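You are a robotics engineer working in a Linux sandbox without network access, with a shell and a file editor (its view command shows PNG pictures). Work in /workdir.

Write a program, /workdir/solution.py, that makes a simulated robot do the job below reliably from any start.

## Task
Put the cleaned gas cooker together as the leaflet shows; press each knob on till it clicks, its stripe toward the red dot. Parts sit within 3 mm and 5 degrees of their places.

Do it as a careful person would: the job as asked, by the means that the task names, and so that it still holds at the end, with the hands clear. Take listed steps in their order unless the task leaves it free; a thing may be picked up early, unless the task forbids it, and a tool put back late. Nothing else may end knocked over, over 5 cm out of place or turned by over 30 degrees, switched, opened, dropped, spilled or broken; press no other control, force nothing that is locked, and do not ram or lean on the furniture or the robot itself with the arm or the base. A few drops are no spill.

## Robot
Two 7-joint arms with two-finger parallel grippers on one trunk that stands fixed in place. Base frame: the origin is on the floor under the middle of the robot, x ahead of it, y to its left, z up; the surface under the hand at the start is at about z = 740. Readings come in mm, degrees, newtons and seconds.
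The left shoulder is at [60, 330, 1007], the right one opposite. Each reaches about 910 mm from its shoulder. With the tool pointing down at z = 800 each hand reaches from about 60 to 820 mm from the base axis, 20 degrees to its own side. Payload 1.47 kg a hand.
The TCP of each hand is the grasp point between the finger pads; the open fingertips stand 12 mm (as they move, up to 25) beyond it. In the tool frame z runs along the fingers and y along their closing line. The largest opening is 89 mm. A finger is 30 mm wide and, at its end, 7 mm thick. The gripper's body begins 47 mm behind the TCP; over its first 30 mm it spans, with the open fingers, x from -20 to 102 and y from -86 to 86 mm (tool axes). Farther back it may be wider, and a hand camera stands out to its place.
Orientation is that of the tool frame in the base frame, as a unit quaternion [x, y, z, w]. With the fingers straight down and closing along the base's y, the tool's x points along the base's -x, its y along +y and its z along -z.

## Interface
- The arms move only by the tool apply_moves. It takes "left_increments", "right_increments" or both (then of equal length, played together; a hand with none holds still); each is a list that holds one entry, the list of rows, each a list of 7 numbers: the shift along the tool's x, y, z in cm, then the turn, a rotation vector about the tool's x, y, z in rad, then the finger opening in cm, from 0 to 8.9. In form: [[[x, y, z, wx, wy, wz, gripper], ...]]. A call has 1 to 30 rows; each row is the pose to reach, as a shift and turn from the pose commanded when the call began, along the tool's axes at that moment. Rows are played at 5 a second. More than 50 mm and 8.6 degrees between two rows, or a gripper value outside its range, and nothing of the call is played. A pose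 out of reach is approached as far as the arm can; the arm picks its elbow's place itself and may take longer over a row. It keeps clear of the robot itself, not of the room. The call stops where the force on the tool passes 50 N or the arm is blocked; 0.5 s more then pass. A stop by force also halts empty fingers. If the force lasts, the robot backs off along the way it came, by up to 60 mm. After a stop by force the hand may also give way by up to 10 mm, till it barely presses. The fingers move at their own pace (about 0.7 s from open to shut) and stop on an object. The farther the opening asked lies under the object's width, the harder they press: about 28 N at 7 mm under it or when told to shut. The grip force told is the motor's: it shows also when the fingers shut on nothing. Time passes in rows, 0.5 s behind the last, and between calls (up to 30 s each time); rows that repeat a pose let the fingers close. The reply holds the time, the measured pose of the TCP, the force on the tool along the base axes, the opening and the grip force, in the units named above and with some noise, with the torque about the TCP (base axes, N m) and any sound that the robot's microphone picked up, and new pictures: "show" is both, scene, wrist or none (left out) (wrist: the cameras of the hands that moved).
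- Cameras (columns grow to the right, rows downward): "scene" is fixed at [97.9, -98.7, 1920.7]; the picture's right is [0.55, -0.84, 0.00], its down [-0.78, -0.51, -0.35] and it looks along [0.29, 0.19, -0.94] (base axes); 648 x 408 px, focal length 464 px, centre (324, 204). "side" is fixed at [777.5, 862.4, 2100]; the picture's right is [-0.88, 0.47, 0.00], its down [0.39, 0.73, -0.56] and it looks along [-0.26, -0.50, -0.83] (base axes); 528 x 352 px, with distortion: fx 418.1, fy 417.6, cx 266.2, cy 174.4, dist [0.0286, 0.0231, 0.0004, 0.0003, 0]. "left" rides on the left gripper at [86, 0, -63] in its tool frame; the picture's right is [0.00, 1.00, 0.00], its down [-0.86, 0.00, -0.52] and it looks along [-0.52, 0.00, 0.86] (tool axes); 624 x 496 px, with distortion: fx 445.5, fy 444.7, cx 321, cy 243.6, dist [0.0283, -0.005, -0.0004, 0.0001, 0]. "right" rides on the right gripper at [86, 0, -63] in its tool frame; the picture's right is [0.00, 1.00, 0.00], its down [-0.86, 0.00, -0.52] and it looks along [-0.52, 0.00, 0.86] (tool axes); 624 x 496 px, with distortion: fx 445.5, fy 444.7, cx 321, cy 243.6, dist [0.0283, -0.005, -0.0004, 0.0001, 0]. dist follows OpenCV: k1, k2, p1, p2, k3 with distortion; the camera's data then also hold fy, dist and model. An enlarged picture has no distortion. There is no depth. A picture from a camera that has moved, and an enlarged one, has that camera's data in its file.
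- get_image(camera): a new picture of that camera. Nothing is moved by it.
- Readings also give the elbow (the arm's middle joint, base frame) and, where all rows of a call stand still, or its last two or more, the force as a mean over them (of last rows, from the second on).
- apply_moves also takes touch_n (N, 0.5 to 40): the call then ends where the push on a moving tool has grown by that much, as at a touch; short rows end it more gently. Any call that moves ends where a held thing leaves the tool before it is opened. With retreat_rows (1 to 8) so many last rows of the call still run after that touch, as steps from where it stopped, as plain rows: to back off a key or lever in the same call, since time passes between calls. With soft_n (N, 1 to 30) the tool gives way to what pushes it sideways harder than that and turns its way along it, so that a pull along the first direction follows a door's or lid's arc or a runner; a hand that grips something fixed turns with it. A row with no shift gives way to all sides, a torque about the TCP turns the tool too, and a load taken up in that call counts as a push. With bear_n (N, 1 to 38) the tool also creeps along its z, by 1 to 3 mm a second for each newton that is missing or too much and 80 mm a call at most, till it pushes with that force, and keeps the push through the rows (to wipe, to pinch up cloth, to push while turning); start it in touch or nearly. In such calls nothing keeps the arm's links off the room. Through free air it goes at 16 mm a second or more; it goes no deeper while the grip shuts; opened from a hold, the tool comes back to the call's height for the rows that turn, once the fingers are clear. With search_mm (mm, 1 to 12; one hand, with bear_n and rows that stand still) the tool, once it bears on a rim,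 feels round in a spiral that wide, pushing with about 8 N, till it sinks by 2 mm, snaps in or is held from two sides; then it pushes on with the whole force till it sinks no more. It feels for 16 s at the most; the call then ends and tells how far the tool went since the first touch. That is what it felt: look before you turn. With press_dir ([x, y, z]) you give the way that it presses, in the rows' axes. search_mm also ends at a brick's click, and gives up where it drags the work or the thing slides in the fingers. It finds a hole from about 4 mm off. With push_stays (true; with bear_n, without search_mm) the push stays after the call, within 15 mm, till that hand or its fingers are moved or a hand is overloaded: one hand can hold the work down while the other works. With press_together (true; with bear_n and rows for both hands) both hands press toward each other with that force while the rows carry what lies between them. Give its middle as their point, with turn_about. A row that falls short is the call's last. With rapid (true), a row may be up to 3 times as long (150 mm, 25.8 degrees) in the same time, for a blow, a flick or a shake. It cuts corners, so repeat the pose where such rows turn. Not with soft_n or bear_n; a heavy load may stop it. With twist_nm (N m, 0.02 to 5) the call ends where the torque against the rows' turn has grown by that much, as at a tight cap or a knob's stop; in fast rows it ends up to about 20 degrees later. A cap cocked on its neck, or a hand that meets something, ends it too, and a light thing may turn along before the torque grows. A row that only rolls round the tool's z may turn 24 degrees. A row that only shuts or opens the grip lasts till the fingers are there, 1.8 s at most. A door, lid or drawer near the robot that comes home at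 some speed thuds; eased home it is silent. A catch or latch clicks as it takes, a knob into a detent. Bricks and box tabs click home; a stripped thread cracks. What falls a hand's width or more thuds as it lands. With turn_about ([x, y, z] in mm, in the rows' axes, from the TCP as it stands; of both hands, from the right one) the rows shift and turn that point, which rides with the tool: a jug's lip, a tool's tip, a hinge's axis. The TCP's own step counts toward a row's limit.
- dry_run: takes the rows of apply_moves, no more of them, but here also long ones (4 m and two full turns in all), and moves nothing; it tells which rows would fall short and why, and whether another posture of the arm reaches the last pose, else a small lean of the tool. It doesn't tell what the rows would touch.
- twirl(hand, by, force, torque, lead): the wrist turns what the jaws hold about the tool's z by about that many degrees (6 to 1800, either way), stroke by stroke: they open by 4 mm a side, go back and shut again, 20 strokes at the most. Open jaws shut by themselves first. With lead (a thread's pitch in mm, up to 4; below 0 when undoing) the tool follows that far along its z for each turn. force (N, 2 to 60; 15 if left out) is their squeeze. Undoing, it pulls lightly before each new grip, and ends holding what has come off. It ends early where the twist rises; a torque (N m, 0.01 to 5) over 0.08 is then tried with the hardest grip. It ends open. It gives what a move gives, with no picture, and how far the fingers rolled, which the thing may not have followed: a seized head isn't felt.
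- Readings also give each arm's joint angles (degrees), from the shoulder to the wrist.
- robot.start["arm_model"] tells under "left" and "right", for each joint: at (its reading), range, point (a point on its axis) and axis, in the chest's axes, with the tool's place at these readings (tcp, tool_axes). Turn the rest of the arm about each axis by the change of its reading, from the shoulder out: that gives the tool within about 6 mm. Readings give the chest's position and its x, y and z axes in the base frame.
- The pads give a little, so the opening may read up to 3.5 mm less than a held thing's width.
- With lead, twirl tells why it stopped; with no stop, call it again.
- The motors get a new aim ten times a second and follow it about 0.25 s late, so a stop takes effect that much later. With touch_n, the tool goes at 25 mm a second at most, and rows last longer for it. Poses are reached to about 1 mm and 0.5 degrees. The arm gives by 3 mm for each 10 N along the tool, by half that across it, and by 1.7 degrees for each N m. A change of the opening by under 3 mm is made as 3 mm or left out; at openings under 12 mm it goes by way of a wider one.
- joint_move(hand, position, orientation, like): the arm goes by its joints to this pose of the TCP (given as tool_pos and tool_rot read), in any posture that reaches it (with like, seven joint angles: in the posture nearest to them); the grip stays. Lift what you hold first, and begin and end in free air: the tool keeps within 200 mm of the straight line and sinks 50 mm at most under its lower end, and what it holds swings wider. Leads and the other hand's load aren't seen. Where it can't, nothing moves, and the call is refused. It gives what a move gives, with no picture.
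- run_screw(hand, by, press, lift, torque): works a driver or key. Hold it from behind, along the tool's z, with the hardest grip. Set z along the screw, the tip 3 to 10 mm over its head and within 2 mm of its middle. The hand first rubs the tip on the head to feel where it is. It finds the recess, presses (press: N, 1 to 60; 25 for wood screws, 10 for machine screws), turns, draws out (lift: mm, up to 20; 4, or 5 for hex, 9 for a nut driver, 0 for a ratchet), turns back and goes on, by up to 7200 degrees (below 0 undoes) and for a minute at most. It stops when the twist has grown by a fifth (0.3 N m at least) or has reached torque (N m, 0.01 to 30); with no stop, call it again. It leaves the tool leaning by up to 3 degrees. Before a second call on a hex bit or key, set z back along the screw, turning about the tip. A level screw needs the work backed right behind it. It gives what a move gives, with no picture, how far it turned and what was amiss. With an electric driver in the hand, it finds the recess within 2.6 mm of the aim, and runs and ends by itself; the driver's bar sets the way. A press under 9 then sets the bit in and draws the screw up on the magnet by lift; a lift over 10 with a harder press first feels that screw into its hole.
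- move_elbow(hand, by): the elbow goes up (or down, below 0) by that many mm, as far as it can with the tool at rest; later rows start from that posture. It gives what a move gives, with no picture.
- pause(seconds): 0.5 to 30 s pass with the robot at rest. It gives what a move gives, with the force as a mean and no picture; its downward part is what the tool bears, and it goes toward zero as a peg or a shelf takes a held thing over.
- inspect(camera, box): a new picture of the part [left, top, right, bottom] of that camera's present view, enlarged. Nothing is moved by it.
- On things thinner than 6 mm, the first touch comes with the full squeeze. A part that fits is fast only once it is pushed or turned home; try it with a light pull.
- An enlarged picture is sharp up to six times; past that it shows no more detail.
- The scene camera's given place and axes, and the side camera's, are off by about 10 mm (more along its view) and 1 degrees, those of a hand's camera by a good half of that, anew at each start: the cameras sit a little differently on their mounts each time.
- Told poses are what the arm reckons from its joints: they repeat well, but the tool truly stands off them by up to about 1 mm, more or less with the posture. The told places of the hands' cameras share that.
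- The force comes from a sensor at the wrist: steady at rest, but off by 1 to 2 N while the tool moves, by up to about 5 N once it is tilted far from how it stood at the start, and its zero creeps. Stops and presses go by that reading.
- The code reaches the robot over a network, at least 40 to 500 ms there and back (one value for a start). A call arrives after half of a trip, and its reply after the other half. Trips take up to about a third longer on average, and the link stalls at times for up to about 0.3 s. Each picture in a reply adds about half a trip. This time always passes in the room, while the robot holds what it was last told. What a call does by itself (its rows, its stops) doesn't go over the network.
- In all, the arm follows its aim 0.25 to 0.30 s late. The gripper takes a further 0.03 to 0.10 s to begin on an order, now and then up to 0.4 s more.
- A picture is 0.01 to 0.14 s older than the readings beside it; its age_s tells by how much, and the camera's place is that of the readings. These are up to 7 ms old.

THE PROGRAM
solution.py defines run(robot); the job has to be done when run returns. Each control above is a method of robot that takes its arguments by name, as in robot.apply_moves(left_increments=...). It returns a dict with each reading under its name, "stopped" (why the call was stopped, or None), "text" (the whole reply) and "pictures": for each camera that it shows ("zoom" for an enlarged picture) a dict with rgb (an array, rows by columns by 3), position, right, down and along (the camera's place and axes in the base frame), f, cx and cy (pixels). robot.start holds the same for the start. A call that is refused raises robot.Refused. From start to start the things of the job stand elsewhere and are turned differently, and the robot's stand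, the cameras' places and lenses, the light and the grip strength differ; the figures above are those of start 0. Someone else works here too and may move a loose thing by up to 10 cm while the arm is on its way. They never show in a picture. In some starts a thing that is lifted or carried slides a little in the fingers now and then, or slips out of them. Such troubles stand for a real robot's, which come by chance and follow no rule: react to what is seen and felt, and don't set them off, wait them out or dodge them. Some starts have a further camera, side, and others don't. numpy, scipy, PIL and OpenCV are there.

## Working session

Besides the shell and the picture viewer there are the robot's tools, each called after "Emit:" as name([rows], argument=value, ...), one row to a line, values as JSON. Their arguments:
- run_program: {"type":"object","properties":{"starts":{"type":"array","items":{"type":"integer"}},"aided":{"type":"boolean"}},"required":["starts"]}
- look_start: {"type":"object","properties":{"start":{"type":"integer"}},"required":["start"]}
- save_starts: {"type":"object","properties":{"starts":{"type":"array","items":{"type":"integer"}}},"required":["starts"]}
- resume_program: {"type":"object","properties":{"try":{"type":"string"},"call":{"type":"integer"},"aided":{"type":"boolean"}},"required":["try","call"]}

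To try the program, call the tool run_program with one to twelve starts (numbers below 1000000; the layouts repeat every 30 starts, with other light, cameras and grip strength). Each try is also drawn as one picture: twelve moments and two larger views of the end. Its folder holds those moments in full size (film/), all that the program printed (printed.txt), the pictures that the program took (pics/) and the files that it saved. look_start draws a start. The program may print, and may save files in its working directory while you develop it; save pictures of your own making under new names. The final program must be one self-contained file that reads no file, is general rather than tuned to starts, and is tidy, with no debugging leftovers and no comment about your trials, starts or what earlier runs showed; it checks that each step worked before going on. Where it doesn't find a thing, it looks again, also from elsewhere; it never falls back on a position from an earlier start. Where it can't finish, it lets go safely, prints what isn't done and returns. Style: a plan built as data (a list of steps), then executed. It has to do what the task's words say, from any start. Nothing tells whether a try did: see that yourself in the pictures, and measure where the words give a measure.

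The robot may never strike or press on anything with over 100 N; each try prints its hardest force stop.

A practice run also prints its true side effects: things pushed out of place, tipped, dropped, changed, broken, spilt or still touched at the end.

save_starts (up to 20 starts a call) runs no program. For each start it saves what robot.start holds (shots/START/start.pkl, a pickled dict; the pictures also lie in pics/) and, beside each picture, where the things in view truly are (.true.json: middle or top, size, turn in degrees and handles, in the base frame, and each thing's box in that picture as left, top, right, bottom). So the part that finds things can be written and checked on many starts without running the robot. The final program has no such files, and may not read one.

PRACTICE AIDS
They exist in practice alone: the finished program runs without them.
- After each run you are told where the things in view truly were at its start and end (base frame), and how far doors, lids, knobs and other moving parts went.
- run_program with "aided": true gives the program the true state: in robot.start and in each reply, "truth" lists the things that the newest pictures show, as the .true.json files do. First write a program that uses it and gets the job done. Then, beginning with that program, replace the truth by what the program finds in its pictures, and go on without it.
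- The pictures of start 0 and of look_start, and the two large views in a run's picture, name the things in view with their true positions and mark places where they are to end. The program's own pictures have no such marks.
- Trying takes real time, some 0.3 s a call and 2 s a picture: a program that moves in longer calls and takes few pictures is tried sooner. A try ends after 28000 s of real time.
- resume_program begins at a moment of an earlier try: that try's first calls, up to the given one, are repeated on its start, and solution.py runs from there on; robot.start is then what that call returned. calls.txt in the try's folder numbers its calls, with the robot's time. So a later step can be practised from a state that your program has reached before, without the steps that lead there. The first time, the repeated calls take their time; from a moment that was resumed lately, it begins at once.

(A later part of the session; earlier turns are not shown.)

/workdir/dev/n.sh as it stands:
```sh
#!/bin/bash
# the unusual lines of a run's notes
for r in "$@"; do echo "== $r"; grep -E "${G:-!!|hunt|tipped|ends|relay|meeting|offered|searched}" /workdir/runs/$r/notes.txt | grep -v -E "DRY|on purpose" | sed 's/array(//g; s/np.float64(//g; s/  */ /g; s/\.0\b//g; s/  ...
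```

```bash
cd /workdir; ls; ls src dev; wc -l src/*; G='!!|DROP|hunt|stop' dev/n.sh 031_start9 | head -60; cat runs/031_start9/printed.txt | tail -30
```

```text
build.sh
dev
final.sh
mont.py
pics
runs
shots
solution.py
src
src_v1
src_v2
src_v3
src_v4
src_v5
start0
v
dev:
cal.npy
cal0.py
cal1.py
common.py
e1.py
e10.py
e2.py
e3.py
e4.py
e5.py
e6.py
e7.py
e8.py
e9.py
ed.py
ghost.py
inject.py
lib0.py
look1.py
meas.py
mock.py
n.sh
q.py
rec.py
scans.pkl
short.py
show.py
stat.py
t1.py
t10.py
t11.py
t12.py
t13.py
t14.py
t15.py
t16.py
t17.py
t18.py
t19.py
t2.py
t20.py
t21.py
t22.py
t23.py
t24.py
t3.py
t4.py
t5.py
t6.py
t7.py
t8.py
t9.py
vis0.py
wall.py

src:
a_geometry.py
b_shapes.py
c_vision.py
d_hand.py
e_bench.py
f_grips.py
g_job.py
   91 src/a_geometry.py
  208 src/b_shapes.py
  335 src/c_vision.py
  173 src/d_hand.py
  405 src/e_bench.py
   94 src/f_grips.py
  396 src/g_job.py
 1702 total
== 031_start9
[23] !! shifted large crown [648.3 440.1] [599.5 401.3]
[23] !! ghost knob ring [345.8 102.7] [325.4 42.3]
[23] !! shifted pan support [646.5 594.2] [606.1 574.7]
[23] !! ghost large cap [365.9 713.1] [306.1 664.9]
[23] !! shifted large bowl [ 325. -126.4] [ 360. -150.3]
[23] !! shifted knob [286.6 -14.5] [337.9 -45.1]
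[23] !! shifted pan support [ 516.8 -300.7] [ 515.1 -244.1]
[28] !! large bowl: it is not where it was seen
[31] hunt large bowl [ 325. -126.4 770.3] scan [[ 380. -128. 748.] l0 e0.79] truth [[380, -128, 747]]
[34] hunt large bowl [ 380.3 -128.1 748. ] examine [[ 380. -128. 748.] l0 e0.83] truth [[380, -128, 747]]
[35] !! touch [ 0.5 -0.3 -34.5 -1.1 0.6 0. ] [-2.6, -0.9, 4.2] [-0.12, -0.21, -0.14] stopped in row 2 (right hand): the force on the tool changed by as much as was a
[35] !! large bowl: the fingers met something on their way down
[38] hunt large bowl [ 380.7 -128.5 770.3] scan [[ 380. -128. 748.] l0 e0.78] truth [[380, -128, 747]]
[41] hunt large bowl [ 380.3 -128.3 748.1] examine [[ 380. -128. 748.] l0 e0.83] truth [[380, -128, 747]]
[42] !! touch [ 0.6 -1.6 -30.5 -0.1 -0.1 -0.1] [-0.5, 0.3, 1.6] [-0.02, 0, 0.02] stopped in row 3 (left hand): the force on the tool changed by as much as was as
[42] !! large bowl: the fingers met something on their way down
[45] hunt large bowl [ 379.8 -127.6 770.3] scan [[ 380. -128. 748.] l0 e0.77] truth [[380, -128, 747]]
[48] hunt large bowl [ 380.2 -128.2 747.8] examine [[ 380. -128. 748.] l0 e0.84] truth [[380, -128, 747]]
[49] !! FORCE STOP right 481.1 [461.4, -173.4, 799.7]
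[49] !! large bowl: stopped in row 2 (right hand): the force on the tool passed its limit at 51 N (the readings are from after the stop); the commanded pose is now the measured one
[63] !! large crown: it is not where it was seen
[66] hunt large crown [648.3 440.1 770.3] scan [[600. 401. 752.] l4 e0.37] truth [[600, 401, 753]]
[69] hunt large crown [599.6 401. 752.5] examine [[600. 401. 753.] l0 e0.81] truth [[600, 401, 753]]
[75] !! FORCE STOP right 759.3 [422.2, -221.4, 823.2]
[75] !! small crown: stopped in row 15 (right hand): the force on the tool passed its limit at 50 N (the readings are from after the stop); the commanded pose is now the measured one
[91] !! pan support: it is not where it was seen
[94] hunt pan support [646.5 594.2 770.3] scan [[605. 575. 770.] l0 e0.52] truth [[606, 575, 770], [535, -233, 770]]
[97] hunt pan support [605.4 574.6 769.6] examine [[606. 575. 770.] l0 e0.51] truth [[606, 575, 770], [535, -233, 770]]
[102] !! pan support: it is not where it was seen
[105] hunt pan support [ 516.8 -300.7 770.3] scan [[ 535. -233. 770.] l0 e0.54] truth [[523, 250, 832], [535, -233, 770]]
[108] hunt pan support [ 535.2 -232.5 770.1] examine [[ 535. -232. 770.] l0 e0.48] truth [[523, 250, 832], [535, -233, 770]]
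[125] !! knob: it is not where it was seen
[128] hunt knob [286.6 -14.5 770.3] scan [[338. -45. 753.] l0 e0.68] truth [[338, -45, 753], [411, 250, 824]]
[131] hunt knob [338.1 -44.7 752.8] examine [[338. -45. 753.] l1 e0.63] truth [[338, -45, 753], [411, 250, 824]]
[135] !! knob: it may not sit right
[138] hunt knob [410.2 50.3 770.3] scan [[411. 50. 824.] l1 e0.52] truth [[411, 50, 824], [411, 250, 824]]
[141] hunt knob [410.5 50.2 823.8] examine [[411. 50. 824.] l1 e0.57] truth [[411, 50, 824], [411, 250, 824]]
[145] !! cpu 253 pictures 146
large drip bowl: it is not where it was seen
large drip bowl: the fingers met something on their way down
large drip bowl: the fingers met something on their way down
large drip bowl: stopped in row 2 (right hand): the force on the tool passed its limit at 51 N (the readings are from after the stop); the commanded pose is now the measured one
large burner crown: it is not where it was seen
small burner crown: stopped in row 15 (right hand): the force on the tool passed its limit at 50 N (the readings are from after the stop); the commanded pose is now the measured one
pan support: it is not where it was seen
pan support: it is not where it was seen
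knob: it is not where it was seen
knob: it may not sit right
cpu 253 pictures 146
```

```bash
cd /workdir; cat runs/031_start16/printed.txt | tail -30; G='.' dev/n.sh 031_start16 | head -120
```

```text
large drip bowl: it is not where it was seen
mixing tube: it is not where it was seen
mixing tube: stopped in row 8 (right hand): the held thing left the tool; the commanded pose is now the measured one
mixing tube: it was not found
Not done: the mixing tube of the small burner
Not done: the large burner crown of the large burner
Not done: the small burner crown of the small burner
Not done: the small burner cap of the small burner
Not done: the large burner cap of the large burner
Not done: the pan support of the small burner
Not done: the pan support of the large burner
Not done: the knob ring of the large burner
Not done: the knob ring of the small burner
Not done: the knob of the small burner
Not done: the knob of the large burner
cpu 1569 pictures 264
== 031_start16
[21] cooker [654.6 50.6 802.2] -0.03 {small: 100, large: -100} [([ 2.9, -1.1, -1.8, -0.3, -0.2, 0. ]), [0., 0., 0.]), [-0.2, 0.3, 0.1])), ([-6. , 2. , 8.6, 0.5, 0.4, 0.3]), [-0.9, 1.7, -0.6]), [-0.4, 
[21] !! shifted pan support [890.9 406. ] [829.6 394.1]
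[21] !! shifted large bowl [ 571.4 -250. ] [ 502.4 -252. ]
[21] !! shifted knob [ 721.6 -208.7] [ 677.6 -200.9]
[21] !! shifted pan support [ 786.5 -368.4] [ 818.4 -340.2]
[21] direct small bowl left [593.7 337.6 740.2] 37.00000000000003
[22] see small bowl share 0.84 seen 0.88 [ 0.2 0.2 0. 0. 0. -0. ]
[23] see small bowl share 0.85 seen 0.85 [-0.4 -0.6 0. 0. 0. -0. ]
[23] gripped 5.2 [-0.4 -0.1 -0.3 -0. -0.1 -0.2]
[24] held small bowl share 0.86 seen 0.81 [-0.2 0.1 -0.1 -0.2 -0.1 0. ]
[24] lowered [ 0.6 0.2 -0.1 0. 0.2 -0.1] [-0.1, 0, 0.2]
[24] in [ 0.6 0.2 -0.1 0. 0.2 -0.1] None
[25] seat0 small bowl share 0.74 seen 0.88 [ 0.8 0.5 0. 0. 0. -0. ]
[25] seat1 small bowl share 0.77 seen 0.88 [ 0.6 0.1 -0.4 -0. -0.1 -0. ]
[25] direct large bowl right [ 571.4 -250. 740.2] 36.99999999999998
[26] see large bowl share 0.06 seen 0.96 [-14.2 -15.2 0. 0. 0. -0. ]
[26] !! large bowl: it is not where it was seen
[27] follow cooker share 0.81 seen 1.00 [-0. -0.1 0. 0. 0. 0. ]
[29] hunt large bowl [ 571.4 -250. 770.2] scan [[ 502. -252. 747.] l0 e0.85] truth [[503, -253, 747]]
[32] hunt large bowl [ 501.9 -252.3 747.3] examine [[ 502. -252. 748.] l0 e0.84] truth [[503, -253, 747]]
[32] direct large bowl right [ 502. -252.1 740.3] 36.99999999999998
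[33] see large bowl share 0.79 seen 0.89 [-0.1 0.3 -0. 0. 0. 0. ]
[34] see large bowl share 0.77 seen 0.88 [ 0.1 0. -0. 0. 0. 0. ]
[34] gripped 4.8 [-0.3 0. -0.3 0.3 0.1 -0.1]
[35] held large bowl share 0.79 seen 0.80 [ 0.9 -0. 0.3 -0.2 1.3 -0.3]
[35] lowered [ 0.2 0.3 0.3 -0.1 -0.1 0.4] [0, -0.4, -0.2]
[35] in [ 0.2 0.3 0.3 -0.1 -0.1 0.4] None
[36] seat0 large bowl share 0.74 seen 0.89 [ 1.3 -0.4 0. 0. 0. 0. ]
[36] seat1 large bowl share 0.75 seen 0.89 [ 1.3 -0.5 -0.2 -0.1 0.2 0. ]
[36] direct mixing tube right [457.7 0.9 740.2] 12.000000000000018
[37] see mixing tube share 0.06 seen 0.91 [ 2.8 20.6 0. 0. 0. -0. ]
[37] !! mixing tube: it is not where it was seen
[38] follow cooker share 0.79 seen 1.00 [-0.2 -0. 0. 0. 0. -0. ]
[40] hunt mixing tube [457.7 0.9 770.2] scan [[439. 49. 757.] l0 e0.73] truth [[439, 49, 756], [779, -183, 756]]
[43] hunt mixing tube [439.1 49.1 756.6] examine [[439. 49. 756.] l0 e0.72] truth [[439, 49, 756], [779, -183, 756]]
[43] direct mixing tube right [439.2 48.9 740.3] 12.000000000000018
[44] see mixing tube share 0.80 seen 1.00 [-0.4 0.3 0. -0. -0. -0. ]
[45] see mixing tube share 0.73 seen 1.00 [ 0.1 0.1 0. -0. -0. -0. ]
[45] gripped 20 [ 0. -0.5 0.4 0. -0.1 -0.3]
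[45] !! mixing tube: stopped in row 8 (right hand): the held thing left the tool; the commanded pose is now the measured one
[45] DROP mixing tube [497. 25.1 823. ]
[46] follow cooker share 0.80 seen 1.00 [0.1 0.1 0. 0. 0. 0. ]
[48] hunt mixing tube [497. 25.1 770.2] scan [] truth [[286, 157, 14], [779, -183, 756]]
[50] hunt mixing tube [454.5 -59.3 770.2] scan [] truth [[286, 157, 14], [779, -183, 756]]
[52] hunt mixing tube [454.5 160.7 770.2] scan [] truth [[286, 157, 14], [779, -183, 756]]
[54] hunt mixing tube [674.5 -59.4 770.2] scan [[ 764. -176. 778.] l158 e0.15] truth [[286, 157, 14], [779, -183, 756]]
[57] hunt mixing tube [ 764.4 -175.8 778. ] examine [] truth [[286, 157, 14], [779, -183, 756]]
[59] hunt mixing tube [674.5 160.6 770.2] scan [] truth [[286, 157, 14], [779, -183, 756]]
[61] hunt mixing tube [ 454.5 -279.3 770.2] scan [] truth [[286, 157, 14], [779, -183, 756]]
[63] hunt mixing tube [ 674.5 -279.4 770.2] scan [[ 769. -184. 784.] l167 e0.17] truth [[286, 157, 14], [779, -183, 756]]
[66] hunt mixing tube [ 768.8 -184. 784.1] examine [] truth [[286, 157, 14], [779, -183, 756]]
[68] hunt mixing tube [454.6 380.7 770.2] scan [] truth [[286, 157, 14], [779, -183, 756]]
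[70] hunt mixing tube [674.6 380.6 770.2] scan [] truth [[286, 157, 14], [779, -183, 756]]
[72] hunt mixing tube [894.5 -59.4 770.2] scan [[ 777. -166. 774.] l33 e0.18] truth [[286, 157, 14], [779, -183, 756]]
[75] hunt mixing tube [ 776.9 -166.2 773.9] examine [[ 778. -176. 775.] l156 e-0.12] truth [[286, 157, 14], [779, -183, 756]]
[77] hunt mixing tube [894.5 160.6 770.2] scan [] truth [[286, 157, 14], [779, -183, 756]]
[79] hunt mixing tube [ 894.5 -279.4 770.2] scan [[ 769. -188. 779.] l12 e0.19] truth [[286, 157, 14], [779, -183, 756]]
[82] hunt mixing tube [ 769. -188.2 779.1] examine [[ 773. -181. 771.] l158 e-0.28] truth [[286, 157, 14], [779, -183, 756]]
[84] hunt mixing tube [ 454.4 -499.3 770.2] scan [] truth [[286, 157, 14], [779, -183, 756]]
[86] hunt mixing tube [894.6 380.6 770.2] scan [] truth [[286, 157, 14], [779, -183, 756]]
[88] hunt mixing tube [ 674.4 -499.4 770.2] scan [] truth [[286, 157, 14], [779, -183, 756]]
[90] hunt mixing tube [454.6 600.7 770.2] scan [] truth [[286, 157, 14], [779, -183, 756]]
[92] hunt mixing tube [674.6 600.6 770.2] scan [[715. 715. 748.] l84 e0.09] truth [[286, 157, 14], [779, -183, 756]]
[95] hunt mixing tube [715.4 715.1 748.5] examine [] truth [[286, 157, 14], [779, -183, 756]]
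[97] hunt mixing tube [ 894.4 -499.4 770.2] scan [] truth [[286, 157, 14], [779, -183, 756]]
[99] hunt mixing tube [894.6 600.6 770.2] scan [] truth [[286, 157, 14], [779, -183, 756]]
[101] hunt mixing tube [544.5 50.7 770.2] scan [] truth [[286, 157, 14], [779, -183, 756]]
[103] hunt mixing tube [ 544.5 -169.3 770.2] scan [] truth [[286, 157, 14], [779, -183, 756]]
[105] hunt mixing tube [544.6 270.7 770.2] scan [] truth [[286, 157, 14], [779, -183, 756]]
[107] hunt mixing tube [784.5 50.6 770.2] scan [] truth [[286, 157, 14], [779, -183, 756]]
[109] hunt mixing tube [ 784.5 -169.4 770.2] scan [[ 774. -189. 787.] l158 e0.19] truth [[286, 157, 14], [779, -183, 756]]
[112] hunt mixing tube [ 773.9 -188.8 787.2] examine [[ 779. -183. 777.] l174 e-0.02] truth [[286, 157, 14], [779, -183, 756]]
[114] hunt mixing tube [784.6 270.6 770.2] scan [] truth [[286, 157, 14], [779, -183, 756]]
[116] hunt mixing tube [ 544.4 -389.3 770.2] scan [[ 619. -393. 748.] l4 e-0.29] truth [[286, 157, 14], [779, -183, 756]]
[119] hunt mixing tube [ 619.5 -393.4 747.9] examine [] truth [[286, 157, 14], [779, -183, 756]]
[121] hunt mixing tube [544.6 490.7 770.2] scan [[534. 581. 751.] l172 e-0.10] truth [[286, 157, 14], [779, -183, 756]]
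[124] hunt mixing tube [534.4 581.1 750.7] examine [] truth [[286, 157, 14], [779, -183, 756]]
[126] hunt mixing tube [ 784.4 -389.4 770.2] scan [] truth [[286, 157, 14], [779, -183, 756]]
[128] hunt mixing tube [784.6 490.6 770.2] scan [] truth [[286, 157, 14], [779, -183, 756]]
[130] hunt mixing tube [ 544.4 -609.3 770.2] scan [] truth [[286, 157, 14], [779, -183, 756]]
[132] hunt mixing tube [544.6 710.7 770.2] scan [] truth [[286, 157, 14], [779, -183, 756]]
[134] hunt mixing tube [ 784.4 -609.4 770.2] scan [] truth [[286, 157, 14], [779, -183, 756]]
[136] hunt mixing tube [784.6 710.6 770.2] scan [[744. 715. 753.] l98 e0.17] truth [[286, 157, 14], [779, -183, 756]]
[139] hunt mixing tube [744.2 714.8 752.9] examine [] truth [[286, 157, 14], [779, -183, 756]]
[139] direct mixing tube right [ 778.2 -182.4 740.2] 23.999999999999975
[140] see mixing tube share 0.82 seen 1.00 [-0.4 -0.3 0. 0. 0. -0. ]
[141] see mixing tube share 0.83 seen 1.00 [ 0.2 -0.3 0. 0. 0. -0. ]
[141] gripped 19.6 [-0.2 0.1 -0.3 0. 0.4 0.1]
[142] held mixing tube share 0.77 seen 0.64 [-0.1 0.1 -0.8 0.4 -0.3 0.1]
[142] lowered [ 0.2 -0.2 -0.1 -0.3 0.2 -0.1] [-0.6, 0.7, -0.8]
[142] in [ 0.2 -0.2 -0.1 -0.3 0.2 -0.1] None
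[143] seat0 mixing tube share 0.85 seen 1.00 [ 0.4 -0.1 0. 0. 0. -0. ]
[143] seat1 mixing tube share 0.86 seen 1.00 [ 0.5 -0. -0.8 0.2 -0.4 0. ]
[145] hunt mixing tube [654.5 50.6 770.2] scan [[669. -53. 846.] l179 e0.31, [664. -43. 842.] l139 e0.19] truth [[286, 157, 14], [674, -50, 824]]
[148] hunt mixing tube [668.9 -53. 845.5] examine [[673. -52. 844.] l156 e0.22, [665. -55. 836.] l53 e0.16, [670. -46. 839.] l151 e0.09] truth [[286, 157, 14], [674, -50, 824]]
[151] hunt mixing tube [664.5 -43.4 842.3] examine [[671. -44. 841.] l143 e0.17, [673. -50. 841.] l130 e0.15, [666. -49. 833.] l41 e-0.13] truth [[286, 157, 14], [674, -50, 824]]
[153] hunt mixing tube [674.5 -59.4 770.2] scan [[676. -44. 843.] l143 e0.23, [670. -58. 842.] l168 e0.19] truth [[286, 157, 14], [674, -50, 824]]
[156] hunt mixing tube [676.3 -44.2 842.6] examine [[677. -48. 839.] l145 e0.15, [673. -45. 838.] l147 e0.03, [671. -54. 830.] l59 e-0.19] truth [[286, 157, 14], [674, -50, 824]]
[159] hunt mixing tube [670. -57.7 842. ] examine [[673. -50. 841.] l150 e0.18] truth [[286, 157, 14], [674, -50, 824]]
[161] hunt mixing tube [674.5 160.6 770.2] scan [] truth [[286, 157, 14], [674, -50, 824]]
[163] hunt mixing tube [454.5 -59.3 770.2] scan [] truth [[286, 157, 14], [674, -50, 824]]
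[165] hunt mixing tube [454.5 160.7 770.2] scan [] truth [[286, 157, 14], [674, -50, 824]]
[167] hunt mixing tube [894.5 -59.4 770.2] scan [] truth [[286, 157, 14], [674, -50, 824]]
[169] hunt mixing tube [894.5 160.6 770.2] scan [] truth [[286, 157, 14], [674, -50, 824]]
[171] hunt mixing tube [674.6 380.6 770.2] scan [] truth [[286, 157, 14], [674, -50, 824]]
[173] hunt mixing tube [ 674.5 -279.4 770.2] scan [[ 622. -393. 765.] l154 e0.16] truth [[286, 157, 14], [674, -50, 824]]
[176] hunt mixing tube [ 621.8 -392.6 765.3] examine [] truth [[286, 157, 14], [674, -50, 824]]
[178] hunt mixing tube [ 454.5 -279.3 770.2] scan [] truth [[286, 157, 14], [674, -50, 824]]
[180] hunt mixing tube [454.6 380.7 770.2] scan [] truth [[286, 157, 14], [674, -50, 824]]
[182] hunt mixing tube [ 894.5 -279.4 770.2] scan [] truth [[286, 157, 14], [674, -50, 824]]
[184] hunt mixing tube [894.6 380.6 770.2] scan [] truth [[286, 157, 14], [674, -50, 824]]
[186] hunt mixing tube [ 674.4 -499.4 770.2] scan [] truth [[286, 157, 14], [674, -50, 824]]
[188] hunt mixing tube [674.6 600.6 770.2] scan [[723. 708. 747.] l87 e-0.05] truth [[286, 157, 14], [674, -50, 824]]
[191] hunt mixing tube [723.1 708.4 746.8] examine [] truth [[286, 157, 14], [674, -50, 824]]
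[193] hunt mixing tube [ 454.4 -499.3 770.2] scan [] truth [[286, 157, 14], [674, -50, 824]]
[195] hunt mixing tube [454.6 600.7 770.2] scan [] truth [[286, 157, 14], [674, -50, 824]]
[197] hunt mixing tube [ 894.4 -499.4 770.2] scan [] truth [[286, 157, 14], [674, -50, 824]]
[199] hunt mixing tube [894.6 600.6 770.2] scan [] truth [[286, 157, 14], [674, -50, 824]]
[201] hunt mixing tube [544.5 50.7 770.2] scan [[655. -44. 844.] l15 e0.29, [670. -53. 840.] l42 e0.17] truth [[286, 157, 14], [674, -50, 824]]
```

```bash
cd /workdir; cat src/a_geometry.py src/b_shapes.py
```

```text
"""Puts the two-ring gas cooker together in the order that its leaflet shows.

Each hand calibrates its camera on the dots of the cooker. Parts are found by matching
models of their edges to the hand cameras' pictures, and PLAN, at the end of this file,
is then carried out step by step. Units are mm, degrees and newtons; a pose is a 4x4 matrix.
"""
import contextlib
import functools
import itertools
from collections import namedtuple
from dataclasses import dataclass

import cv2
import numpy as np
from scipy import ndimage, optimize
from scipy.spatial.transform import Rotation


# ---------------------------------------------------------------------------- poses

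def shift(x=0.0, y=0.0, z=0.0):
    pose = np.eye(4)
    pose[:3, 3] = x, y, z
    return pose


def turn(axis, degrees):
    pose = np.eye(4)
    pose[:3, :3] = Rotation.from_euler(axis, degrees, degrees=True).as_matrix()
    return pose


def motion(vector):
    """The pose for a shift and a rotation vector (in degrees), given as six numbers."""
    pose = shift(*vector[:3])
    pose[:3, :3] = Rotation.from_rotvec(np.radians(vector[3:6])).as_matrix()
    return pose


def between(start, end):
    """The six numbers of the motion from one pose to another, in the axes of the first."""
    step = inverse(start) @ end
    return np.r_[step[:3, 3], np.degrees(Rotation.from_matrix(step[:3, :3]).as_rotvec())]


def apart(first, second):
    """The distance and the angle between two poses."""
    step = between(first, second)
    return norm(step[:3]), norm(step[3:])


def transform(pose, points):
    return np.asarray(points, float) @ pose[:3, :3].T + pose[:3, 3]


def heading(pose):
    """How far a pose that stands about upright is turned round the vertical."""
    return np.degrees(np.arctan2(pose[1, 0] - pose[0, 1], pose[0, 0] + pose[1, 1]))


def wrap(degrees):
    return (degrees + 180) % 360 - 180


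def grid(*axes):
    """All combinations of the values along each axis, one to a row."""
    return np.stack(np.meshgrid(*axes, indexing="ij"), -1).reshape(-1, len(axes)).astype(float)


def span(half, step):
    """Values from -half to half, with zero among them."""
    count = int(round(half / step))
    return np.arange(-count, count + 1) * step


def level_poses(spots, turns):
    """Upright poses at all these spots, each turned by each of these angles."""
    poses = np.tile([turn("z", angle) for angle in turns], (len(spots), 1, 1, 1))
    poses[..., :3, 3] = np.asarray(spots)[:, None]
    return poses.reshape(-1, 4, 4)


def lean(pose):
    """How far a pose is from upright."""
    return np.degrees(np.arccos(np.clip(pose[2, 2], -1, 1)))


inverse, norm = np.linalg.inv, np.linalg.norm
DOWN = turn("x", 180)


# --------------------------------------------------------------------------- shapes

def circle(radius, z):
    """An edge as rows of a point and the piece of edge that this point stands for."""
    count = max(16, int(2 * radius))
    angles = np.arange(count) * 2 * np.pi / count
    x, y, flat = radius * np.cos(angles), radius * np.sin(angles), np.zeros(count)
    return np.c_[x, y, flat + z, np.c_[-y, x, flat] * 2 * np.pi / count]


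def line(start, end, spacing=6.0):
    along = np.subtract(end, start)
    count = int(np.ceil(norm(along) / spacing))
    points = start + np.outer((np.arange(count) + 0.5) / count, along)
    return np.c_[points, np.tile(along / count, (count, 1))]


def length(edges):
    return norm(edges[:, 3:], axis=1).sum()


def rectangle(low, high, z, spacing):
    corners = [(*low, z), (high[0], low[1], z), (*high, z), (low[0], high[1], z)]
    return np.vstack([line(corners[i - 1], corners[i], spacing) for i in range(4)])


def box_edges(low, high):
    corners = grid(*zip(low, high))
    return np.vstack([line(a, b) for a, b in itertools.combinations(corners, 2)
                      if np.count_nonzero(a - b) == 1 and norm(a - b) > 9])


def box_distance(low, high, points):
    beyond = np.maximum(np.subtract(low, points), np.subtract(points, high))
    return norm(np.maximum(beyond, 0), axis=-1) + np.minimum(beyond.max(-1), 0)


def surface_points(boxes, spacing):
    """Points on the faces of these boxes."""
    faces = [np.zeros((0, 3))]
    for low, high in boxes:
        points = grid(*(np.linspace(a, b, int((b - a) / spacing) + 2) for a, b in zip(low, high)))
        faces.append(points[box_distance(low, high, points) > -0.1])
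    return np.vstack(faces)


def turned_points(profile):
    """Points on the surface that this profile sweeps round the z axis."""
    corners = np.array(profile, float)
    return [circle(*at)[:, :3] for start, end in zip(corners, np.roll(corners, -1, axis=0))
            for at in np.linspace(start, end, int(norm(end - start) / 3) + 1, endpoint=False)]


class Shape:
    """A solid, made of a turned profile and of boxes, and the edges that it shows.

    The origin is the middle of the underside. Creases show wherever they are in sight, contours
    only against the background, and cylinders (radius, low, high) show their two sides. Turned by
    its period, the shape is the same again; the period of a round shape is 0. Of its shades,
    the first points look darker than the second.
    """

    def __init__(self, name, profile=(), boxes=(), creases=(), contours=(), cylinders=(),
                 undersides=(), period=0, shades=()):
        self.name, self.boxes, self.cylinders, self.period = name, boxes, cylinders, period
        self.undersides = np.vstack([np.zeros((0, 6)), *undersides])
        self.shades = [points[::1 + len(points) // 20, :3] for points in shades]
        edges = np.vstack([*creases, *contours])
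        shuffle = np.random.default_rng(0).permutation
        order = shuffle(len(edges))
        self.edges, self.is_contour = edges[order], order >= sum(map(len, creases))
        self.skin = shuffle(np.vstack([surface_points(boxes, 3), *turned_points(profile)]))
        self.radius, self.height = norm(self.skin[:, :2], axis=1).max(), self.skin[:, 2].max()
        self.section = None
        if profile:
            outline = np.float32([(r or -50, z) for r, z in profile])
            self.section = np.array([[-cv2.pointPolygonTest(outline, (r / 2, z / 2 - 5), True)
                                      for z in range(100)] for r in range(140)])
        self.plan_edges = self.edges_seen_from(np.array([0, 0, 1000.0]))[:64]

    def distance(self, points):
        """How far these points are outside the solid; below zero inside it."""
        distances = [box_distance(low, high, points) for low, high in self.boxes]
        if self.section is not None:
            cell = np.stack([2 * norm(points[..., :2], axis=-1), 2 * points[..., 2] + 10], -1)
            inner = np.clip(cell, 0, np.subtract(self.section.shape, 1))
            near = ndimage.map_coordinates(self.section, np.moveaxis(inner, -1, 0), order=1)
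            distances.append(near + norm(cell - inner, axis=-1) / 2)
        return np.min(distances, axis=0)

    def sides(self, eye):
        """The straight outlines of the cylinders, for an eye that isn't nearly over them."""
        out = norm(eye[:2])
        for (radius, low, high), side in itertools.product(self.cylinders, (1, -1)):
            if out > max(radius, 0.5 * abs(eye[2])):
                angle = np.arctan2(eye[1], eye[0]) + side * np.arccos(radius / out)
                x, y = radius * np.cos(angle), radius * np.sin(angle)
                yield line((x, y, low), (x, y, high), 3)

    def edges_seen_from(self, eye, most=None):
        """The edges that show to an eye at this place in the shape's axes, or a sample of them."""
        edges, is_contour = self.edges[:most], self.is_contour[:most]
        edges = np.vstack([edges * np.repeat([1, len(self.edges) / len(edges)], 3), *self.sides(eye)])
        is_contour = np.r_[is_contour, np.ones(len(edges) - len(is_contour), bool)]
        rays = eye - edges[:, :3]
        rays /= norm(rays, axis=1, keepdims=True)
        steps = np.geomspace(1, 1.5 * max(self.height, self.radius) + 10, 18)
        samples = edges[:, None, :3] + rays[:, None] * np.r_[steps, -steps][:, None]
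        before, behind = np.split(self.distance(samples) < -0.3, 2, axis=1)
        edges = edges[~(before.any(axis=1) | behind.any(axis=1) & is_contour)]
        return np.vstack([edges, self.undersides]) if eye[2] < -0.3 * norm(eye) else edges

    def attitudes(self, step):
        """The ways in which the shape may lie round its middle, about this far apart at its rim."""
        angle = np.degrees(step / np.hypot(self.radius, self.height / 2))
        spins = np.arange(0, min(self.period, 180), angle) if self.period >= 90 else [0]
        steepest = 180 if self.radius < 40 else 54
        for tilt in np.linspace(0, steepest, round(steepest / angle) + 1):
            count = max(1, round(360 / angle * np.sin(np.radians(tilt))))
            for bearing, spin in itertools.product(np.arange(count) * 360 / count, spins):
                yield turn("zyz", (spin - bearing, tilt, bearing)) @ shift(z=-self.height / 2)


def bowl(name, rim, hole):
    creases = [(rim, 15), (rim - 4, 15), (rim - 14, 3), (hole, 3)]
    profile = [*creases, (hole, 0), (rim - 10, 0)]
    return Shape(name, profile, creases=[circle(*at) for at in creases])


def crown(name, radius, teeth):
    profile = [(radius, 26), (radius - 7, 26), (radius - 7, 10), (14.3, 10), (14.3, 7),
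               (radius - 4.5, 7), (radius - 4.5, 0), (radius, 0)]
    tooth = rectangle((radius - 7, -1.8), (radius, 1.8), 26, spacing=3.6)
    turns = [turn("z", angle) for angle in np.arange(teeth) * 360 / teeth]
    tops = [transform(each, tooth.reshape(-1, 2, 3)).reshape(-1, 6) for each in turns]
    return Shape(name, profile, creases=[*tops, circle(14.3, 10)], contours=[circle(radius, 0)],
                 cylinders=[(radius, 0, 26)], period=360 / teeth)


def cap(name, radius):
    profile = [(0, 15.5), (radius / 2, 14.6), (radius, 12), (radius, 7),
               (radius - 8, 7), (radius - 8, 0), (0, 0)]
    return Shape(name, profile, creases=[circle(radius, 12)],
                 contours=[circle(radius, 7)], undersides=[circle(radius, 7), circle(radius - 8, 0)],
                 shades=[circle(0.8 * radius, 13), circle(1.35 * radius, 6)])


def tube():
    profile = [(8, 32), (10, 32), (10, 19), (13.5, 19), (13.5, 16), (8.5, 16), (8.5, 0),
               (6.5, 0), (6.5, 19), (8, 19)]
    creases = [(8, 32), (10, 32), (13.5, 19), (13.5, 16), (8.5, 0.5), (6.5, 0)]
    return Shape("mixing tube", profile, creases=[circle(*at) for at in creases],
                 cylinders=[(10, 19, 32), (8.5, 0, 16)])


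def ring():
    profile = [(24, 0), (24, 5.5), (21.5, 8), (6.3, 8), (6.3, 0)]
    return Shape("knob ring", profile, creases=[circle(*at) for at in profile])


def knob():
    """The stripe lies along x."""
    ridge = (-17, -5.4, 10), (17, 5.4, 26.5)
    black = np.vstack([circle(12, 11), line((-15, 0, 27), (0, 0, 27), 2)])
    light = np.vstack([circle(27, 6), line((4, 0, 27), (14.5, 0, 27), 0.2)])
    return Shape("knob", [(0, 11), (17.8, 11), (17.8, 0), (5, 0), (5, 10), (0, 10)], [ridge],
                 creases=[rectangle((3, -1.7), (15.5, 1.7), 27, spacing=1.7)],
                 contours=[circle(17.8, 11), circle(17.8, 0), box_edges(*ridge)],
                 cylinders=[(17.8, 0, 11)], period=360, shades=[black, light])


def pan_support():
    side = [((69, -76, 0), (76, 76, 7)), ((68, -4, 7), (76, 4, 47)), ((34, -4, 47), (76, 4, 60))]
    boxes = [np.sort(transform(turn("z", angle), box).round(3), axis=0)
             for angle in range(0, 360, 90) for box in side]
    return Shape("pan support", boxes=boxes, contours=[box_edges(*box) for box in boxes], period=90)


def burner_boss(name, radius):
    creases = [(radius, 16.5), (radius - 1.5, 18), (10.7, 18), (9.2, 16.5)]
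    return Shape(name, [*creases, (9.2, 0), (radius, 0)],
                 creases=[circle(*at) for at in creases], contours=[circle(radius, 0)])


SMALL_BOWL, LARGE_BOWL = bowl("small drip bowl", 52, 21.5), bowl("large drip bowl", 61, 25)
SMALL_CROWN = crown("small burner crown", 25.5, teeth=28)
LARGE_CROWN = crown("large burner crown", 29.5, teeth=32)
SMALL_CAP, LARGE_CAP = cap("small burner cap", 25.5), cap("large burner cap", 29.5)
TUBE, RING, KNOB, PAN_SUPPORT = tube(), ring(), knob(), pan_support()
BOSSES = {"small": burner_boss("small boss", 20.5), "large": burner_boss("large boss", 24)}
KINDS = (PAN_SUPPORT, LARGE_BOWL, SMALL_BOWL, LARGE_CROWN, SMALL_CROWN, TUBE, RING, KNOB,
         LARGE_CAP, SMALL_CAP)

# The cooker's origin is the middle of its top; x points from the knobs to the burners.
COOKER_HEIGHT, BURNER_X, SPINDLE_X, BURNER_Y = 62, 18, -94, 100
PLATE_TOP = 4
FREE_SPOT = -92, 0
DOTS = np.array([(x, y + side, 0) for side in (BURNER_Y, -BURNER_Y)
                 for x, y in ((-64.5, 0), (-94, 31), (-113, 22.9))])
DOT_IS_RED, DOT_RADII = np.array([True, False, False] * 2), (3.2, 3.2, 1.8) * 2
COOKER_BODY = (-125, -200, -COOKER_HEIGHT), (125, 200, 0)
PLATES_AND_SPINDLES = [((x - half, y - half, 0), (x + half, y + half, top))
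                       for y in (BURNER_Y, -BURNER_Y)
                       for x, half, top in ((BURNER_X, 68.5, PLATE_TOP), (SPINDLE_X, 4, 19))]
COOKER = Shape("cooker", boxes=[COOKER_BODY, *PLATES_AND_SPINDLES], period=360,
               creases=[circle(radius, 0) + (*dot, 0, 0, 0) for dot, radius in zip(DOTS, DOT_RADII)])
```

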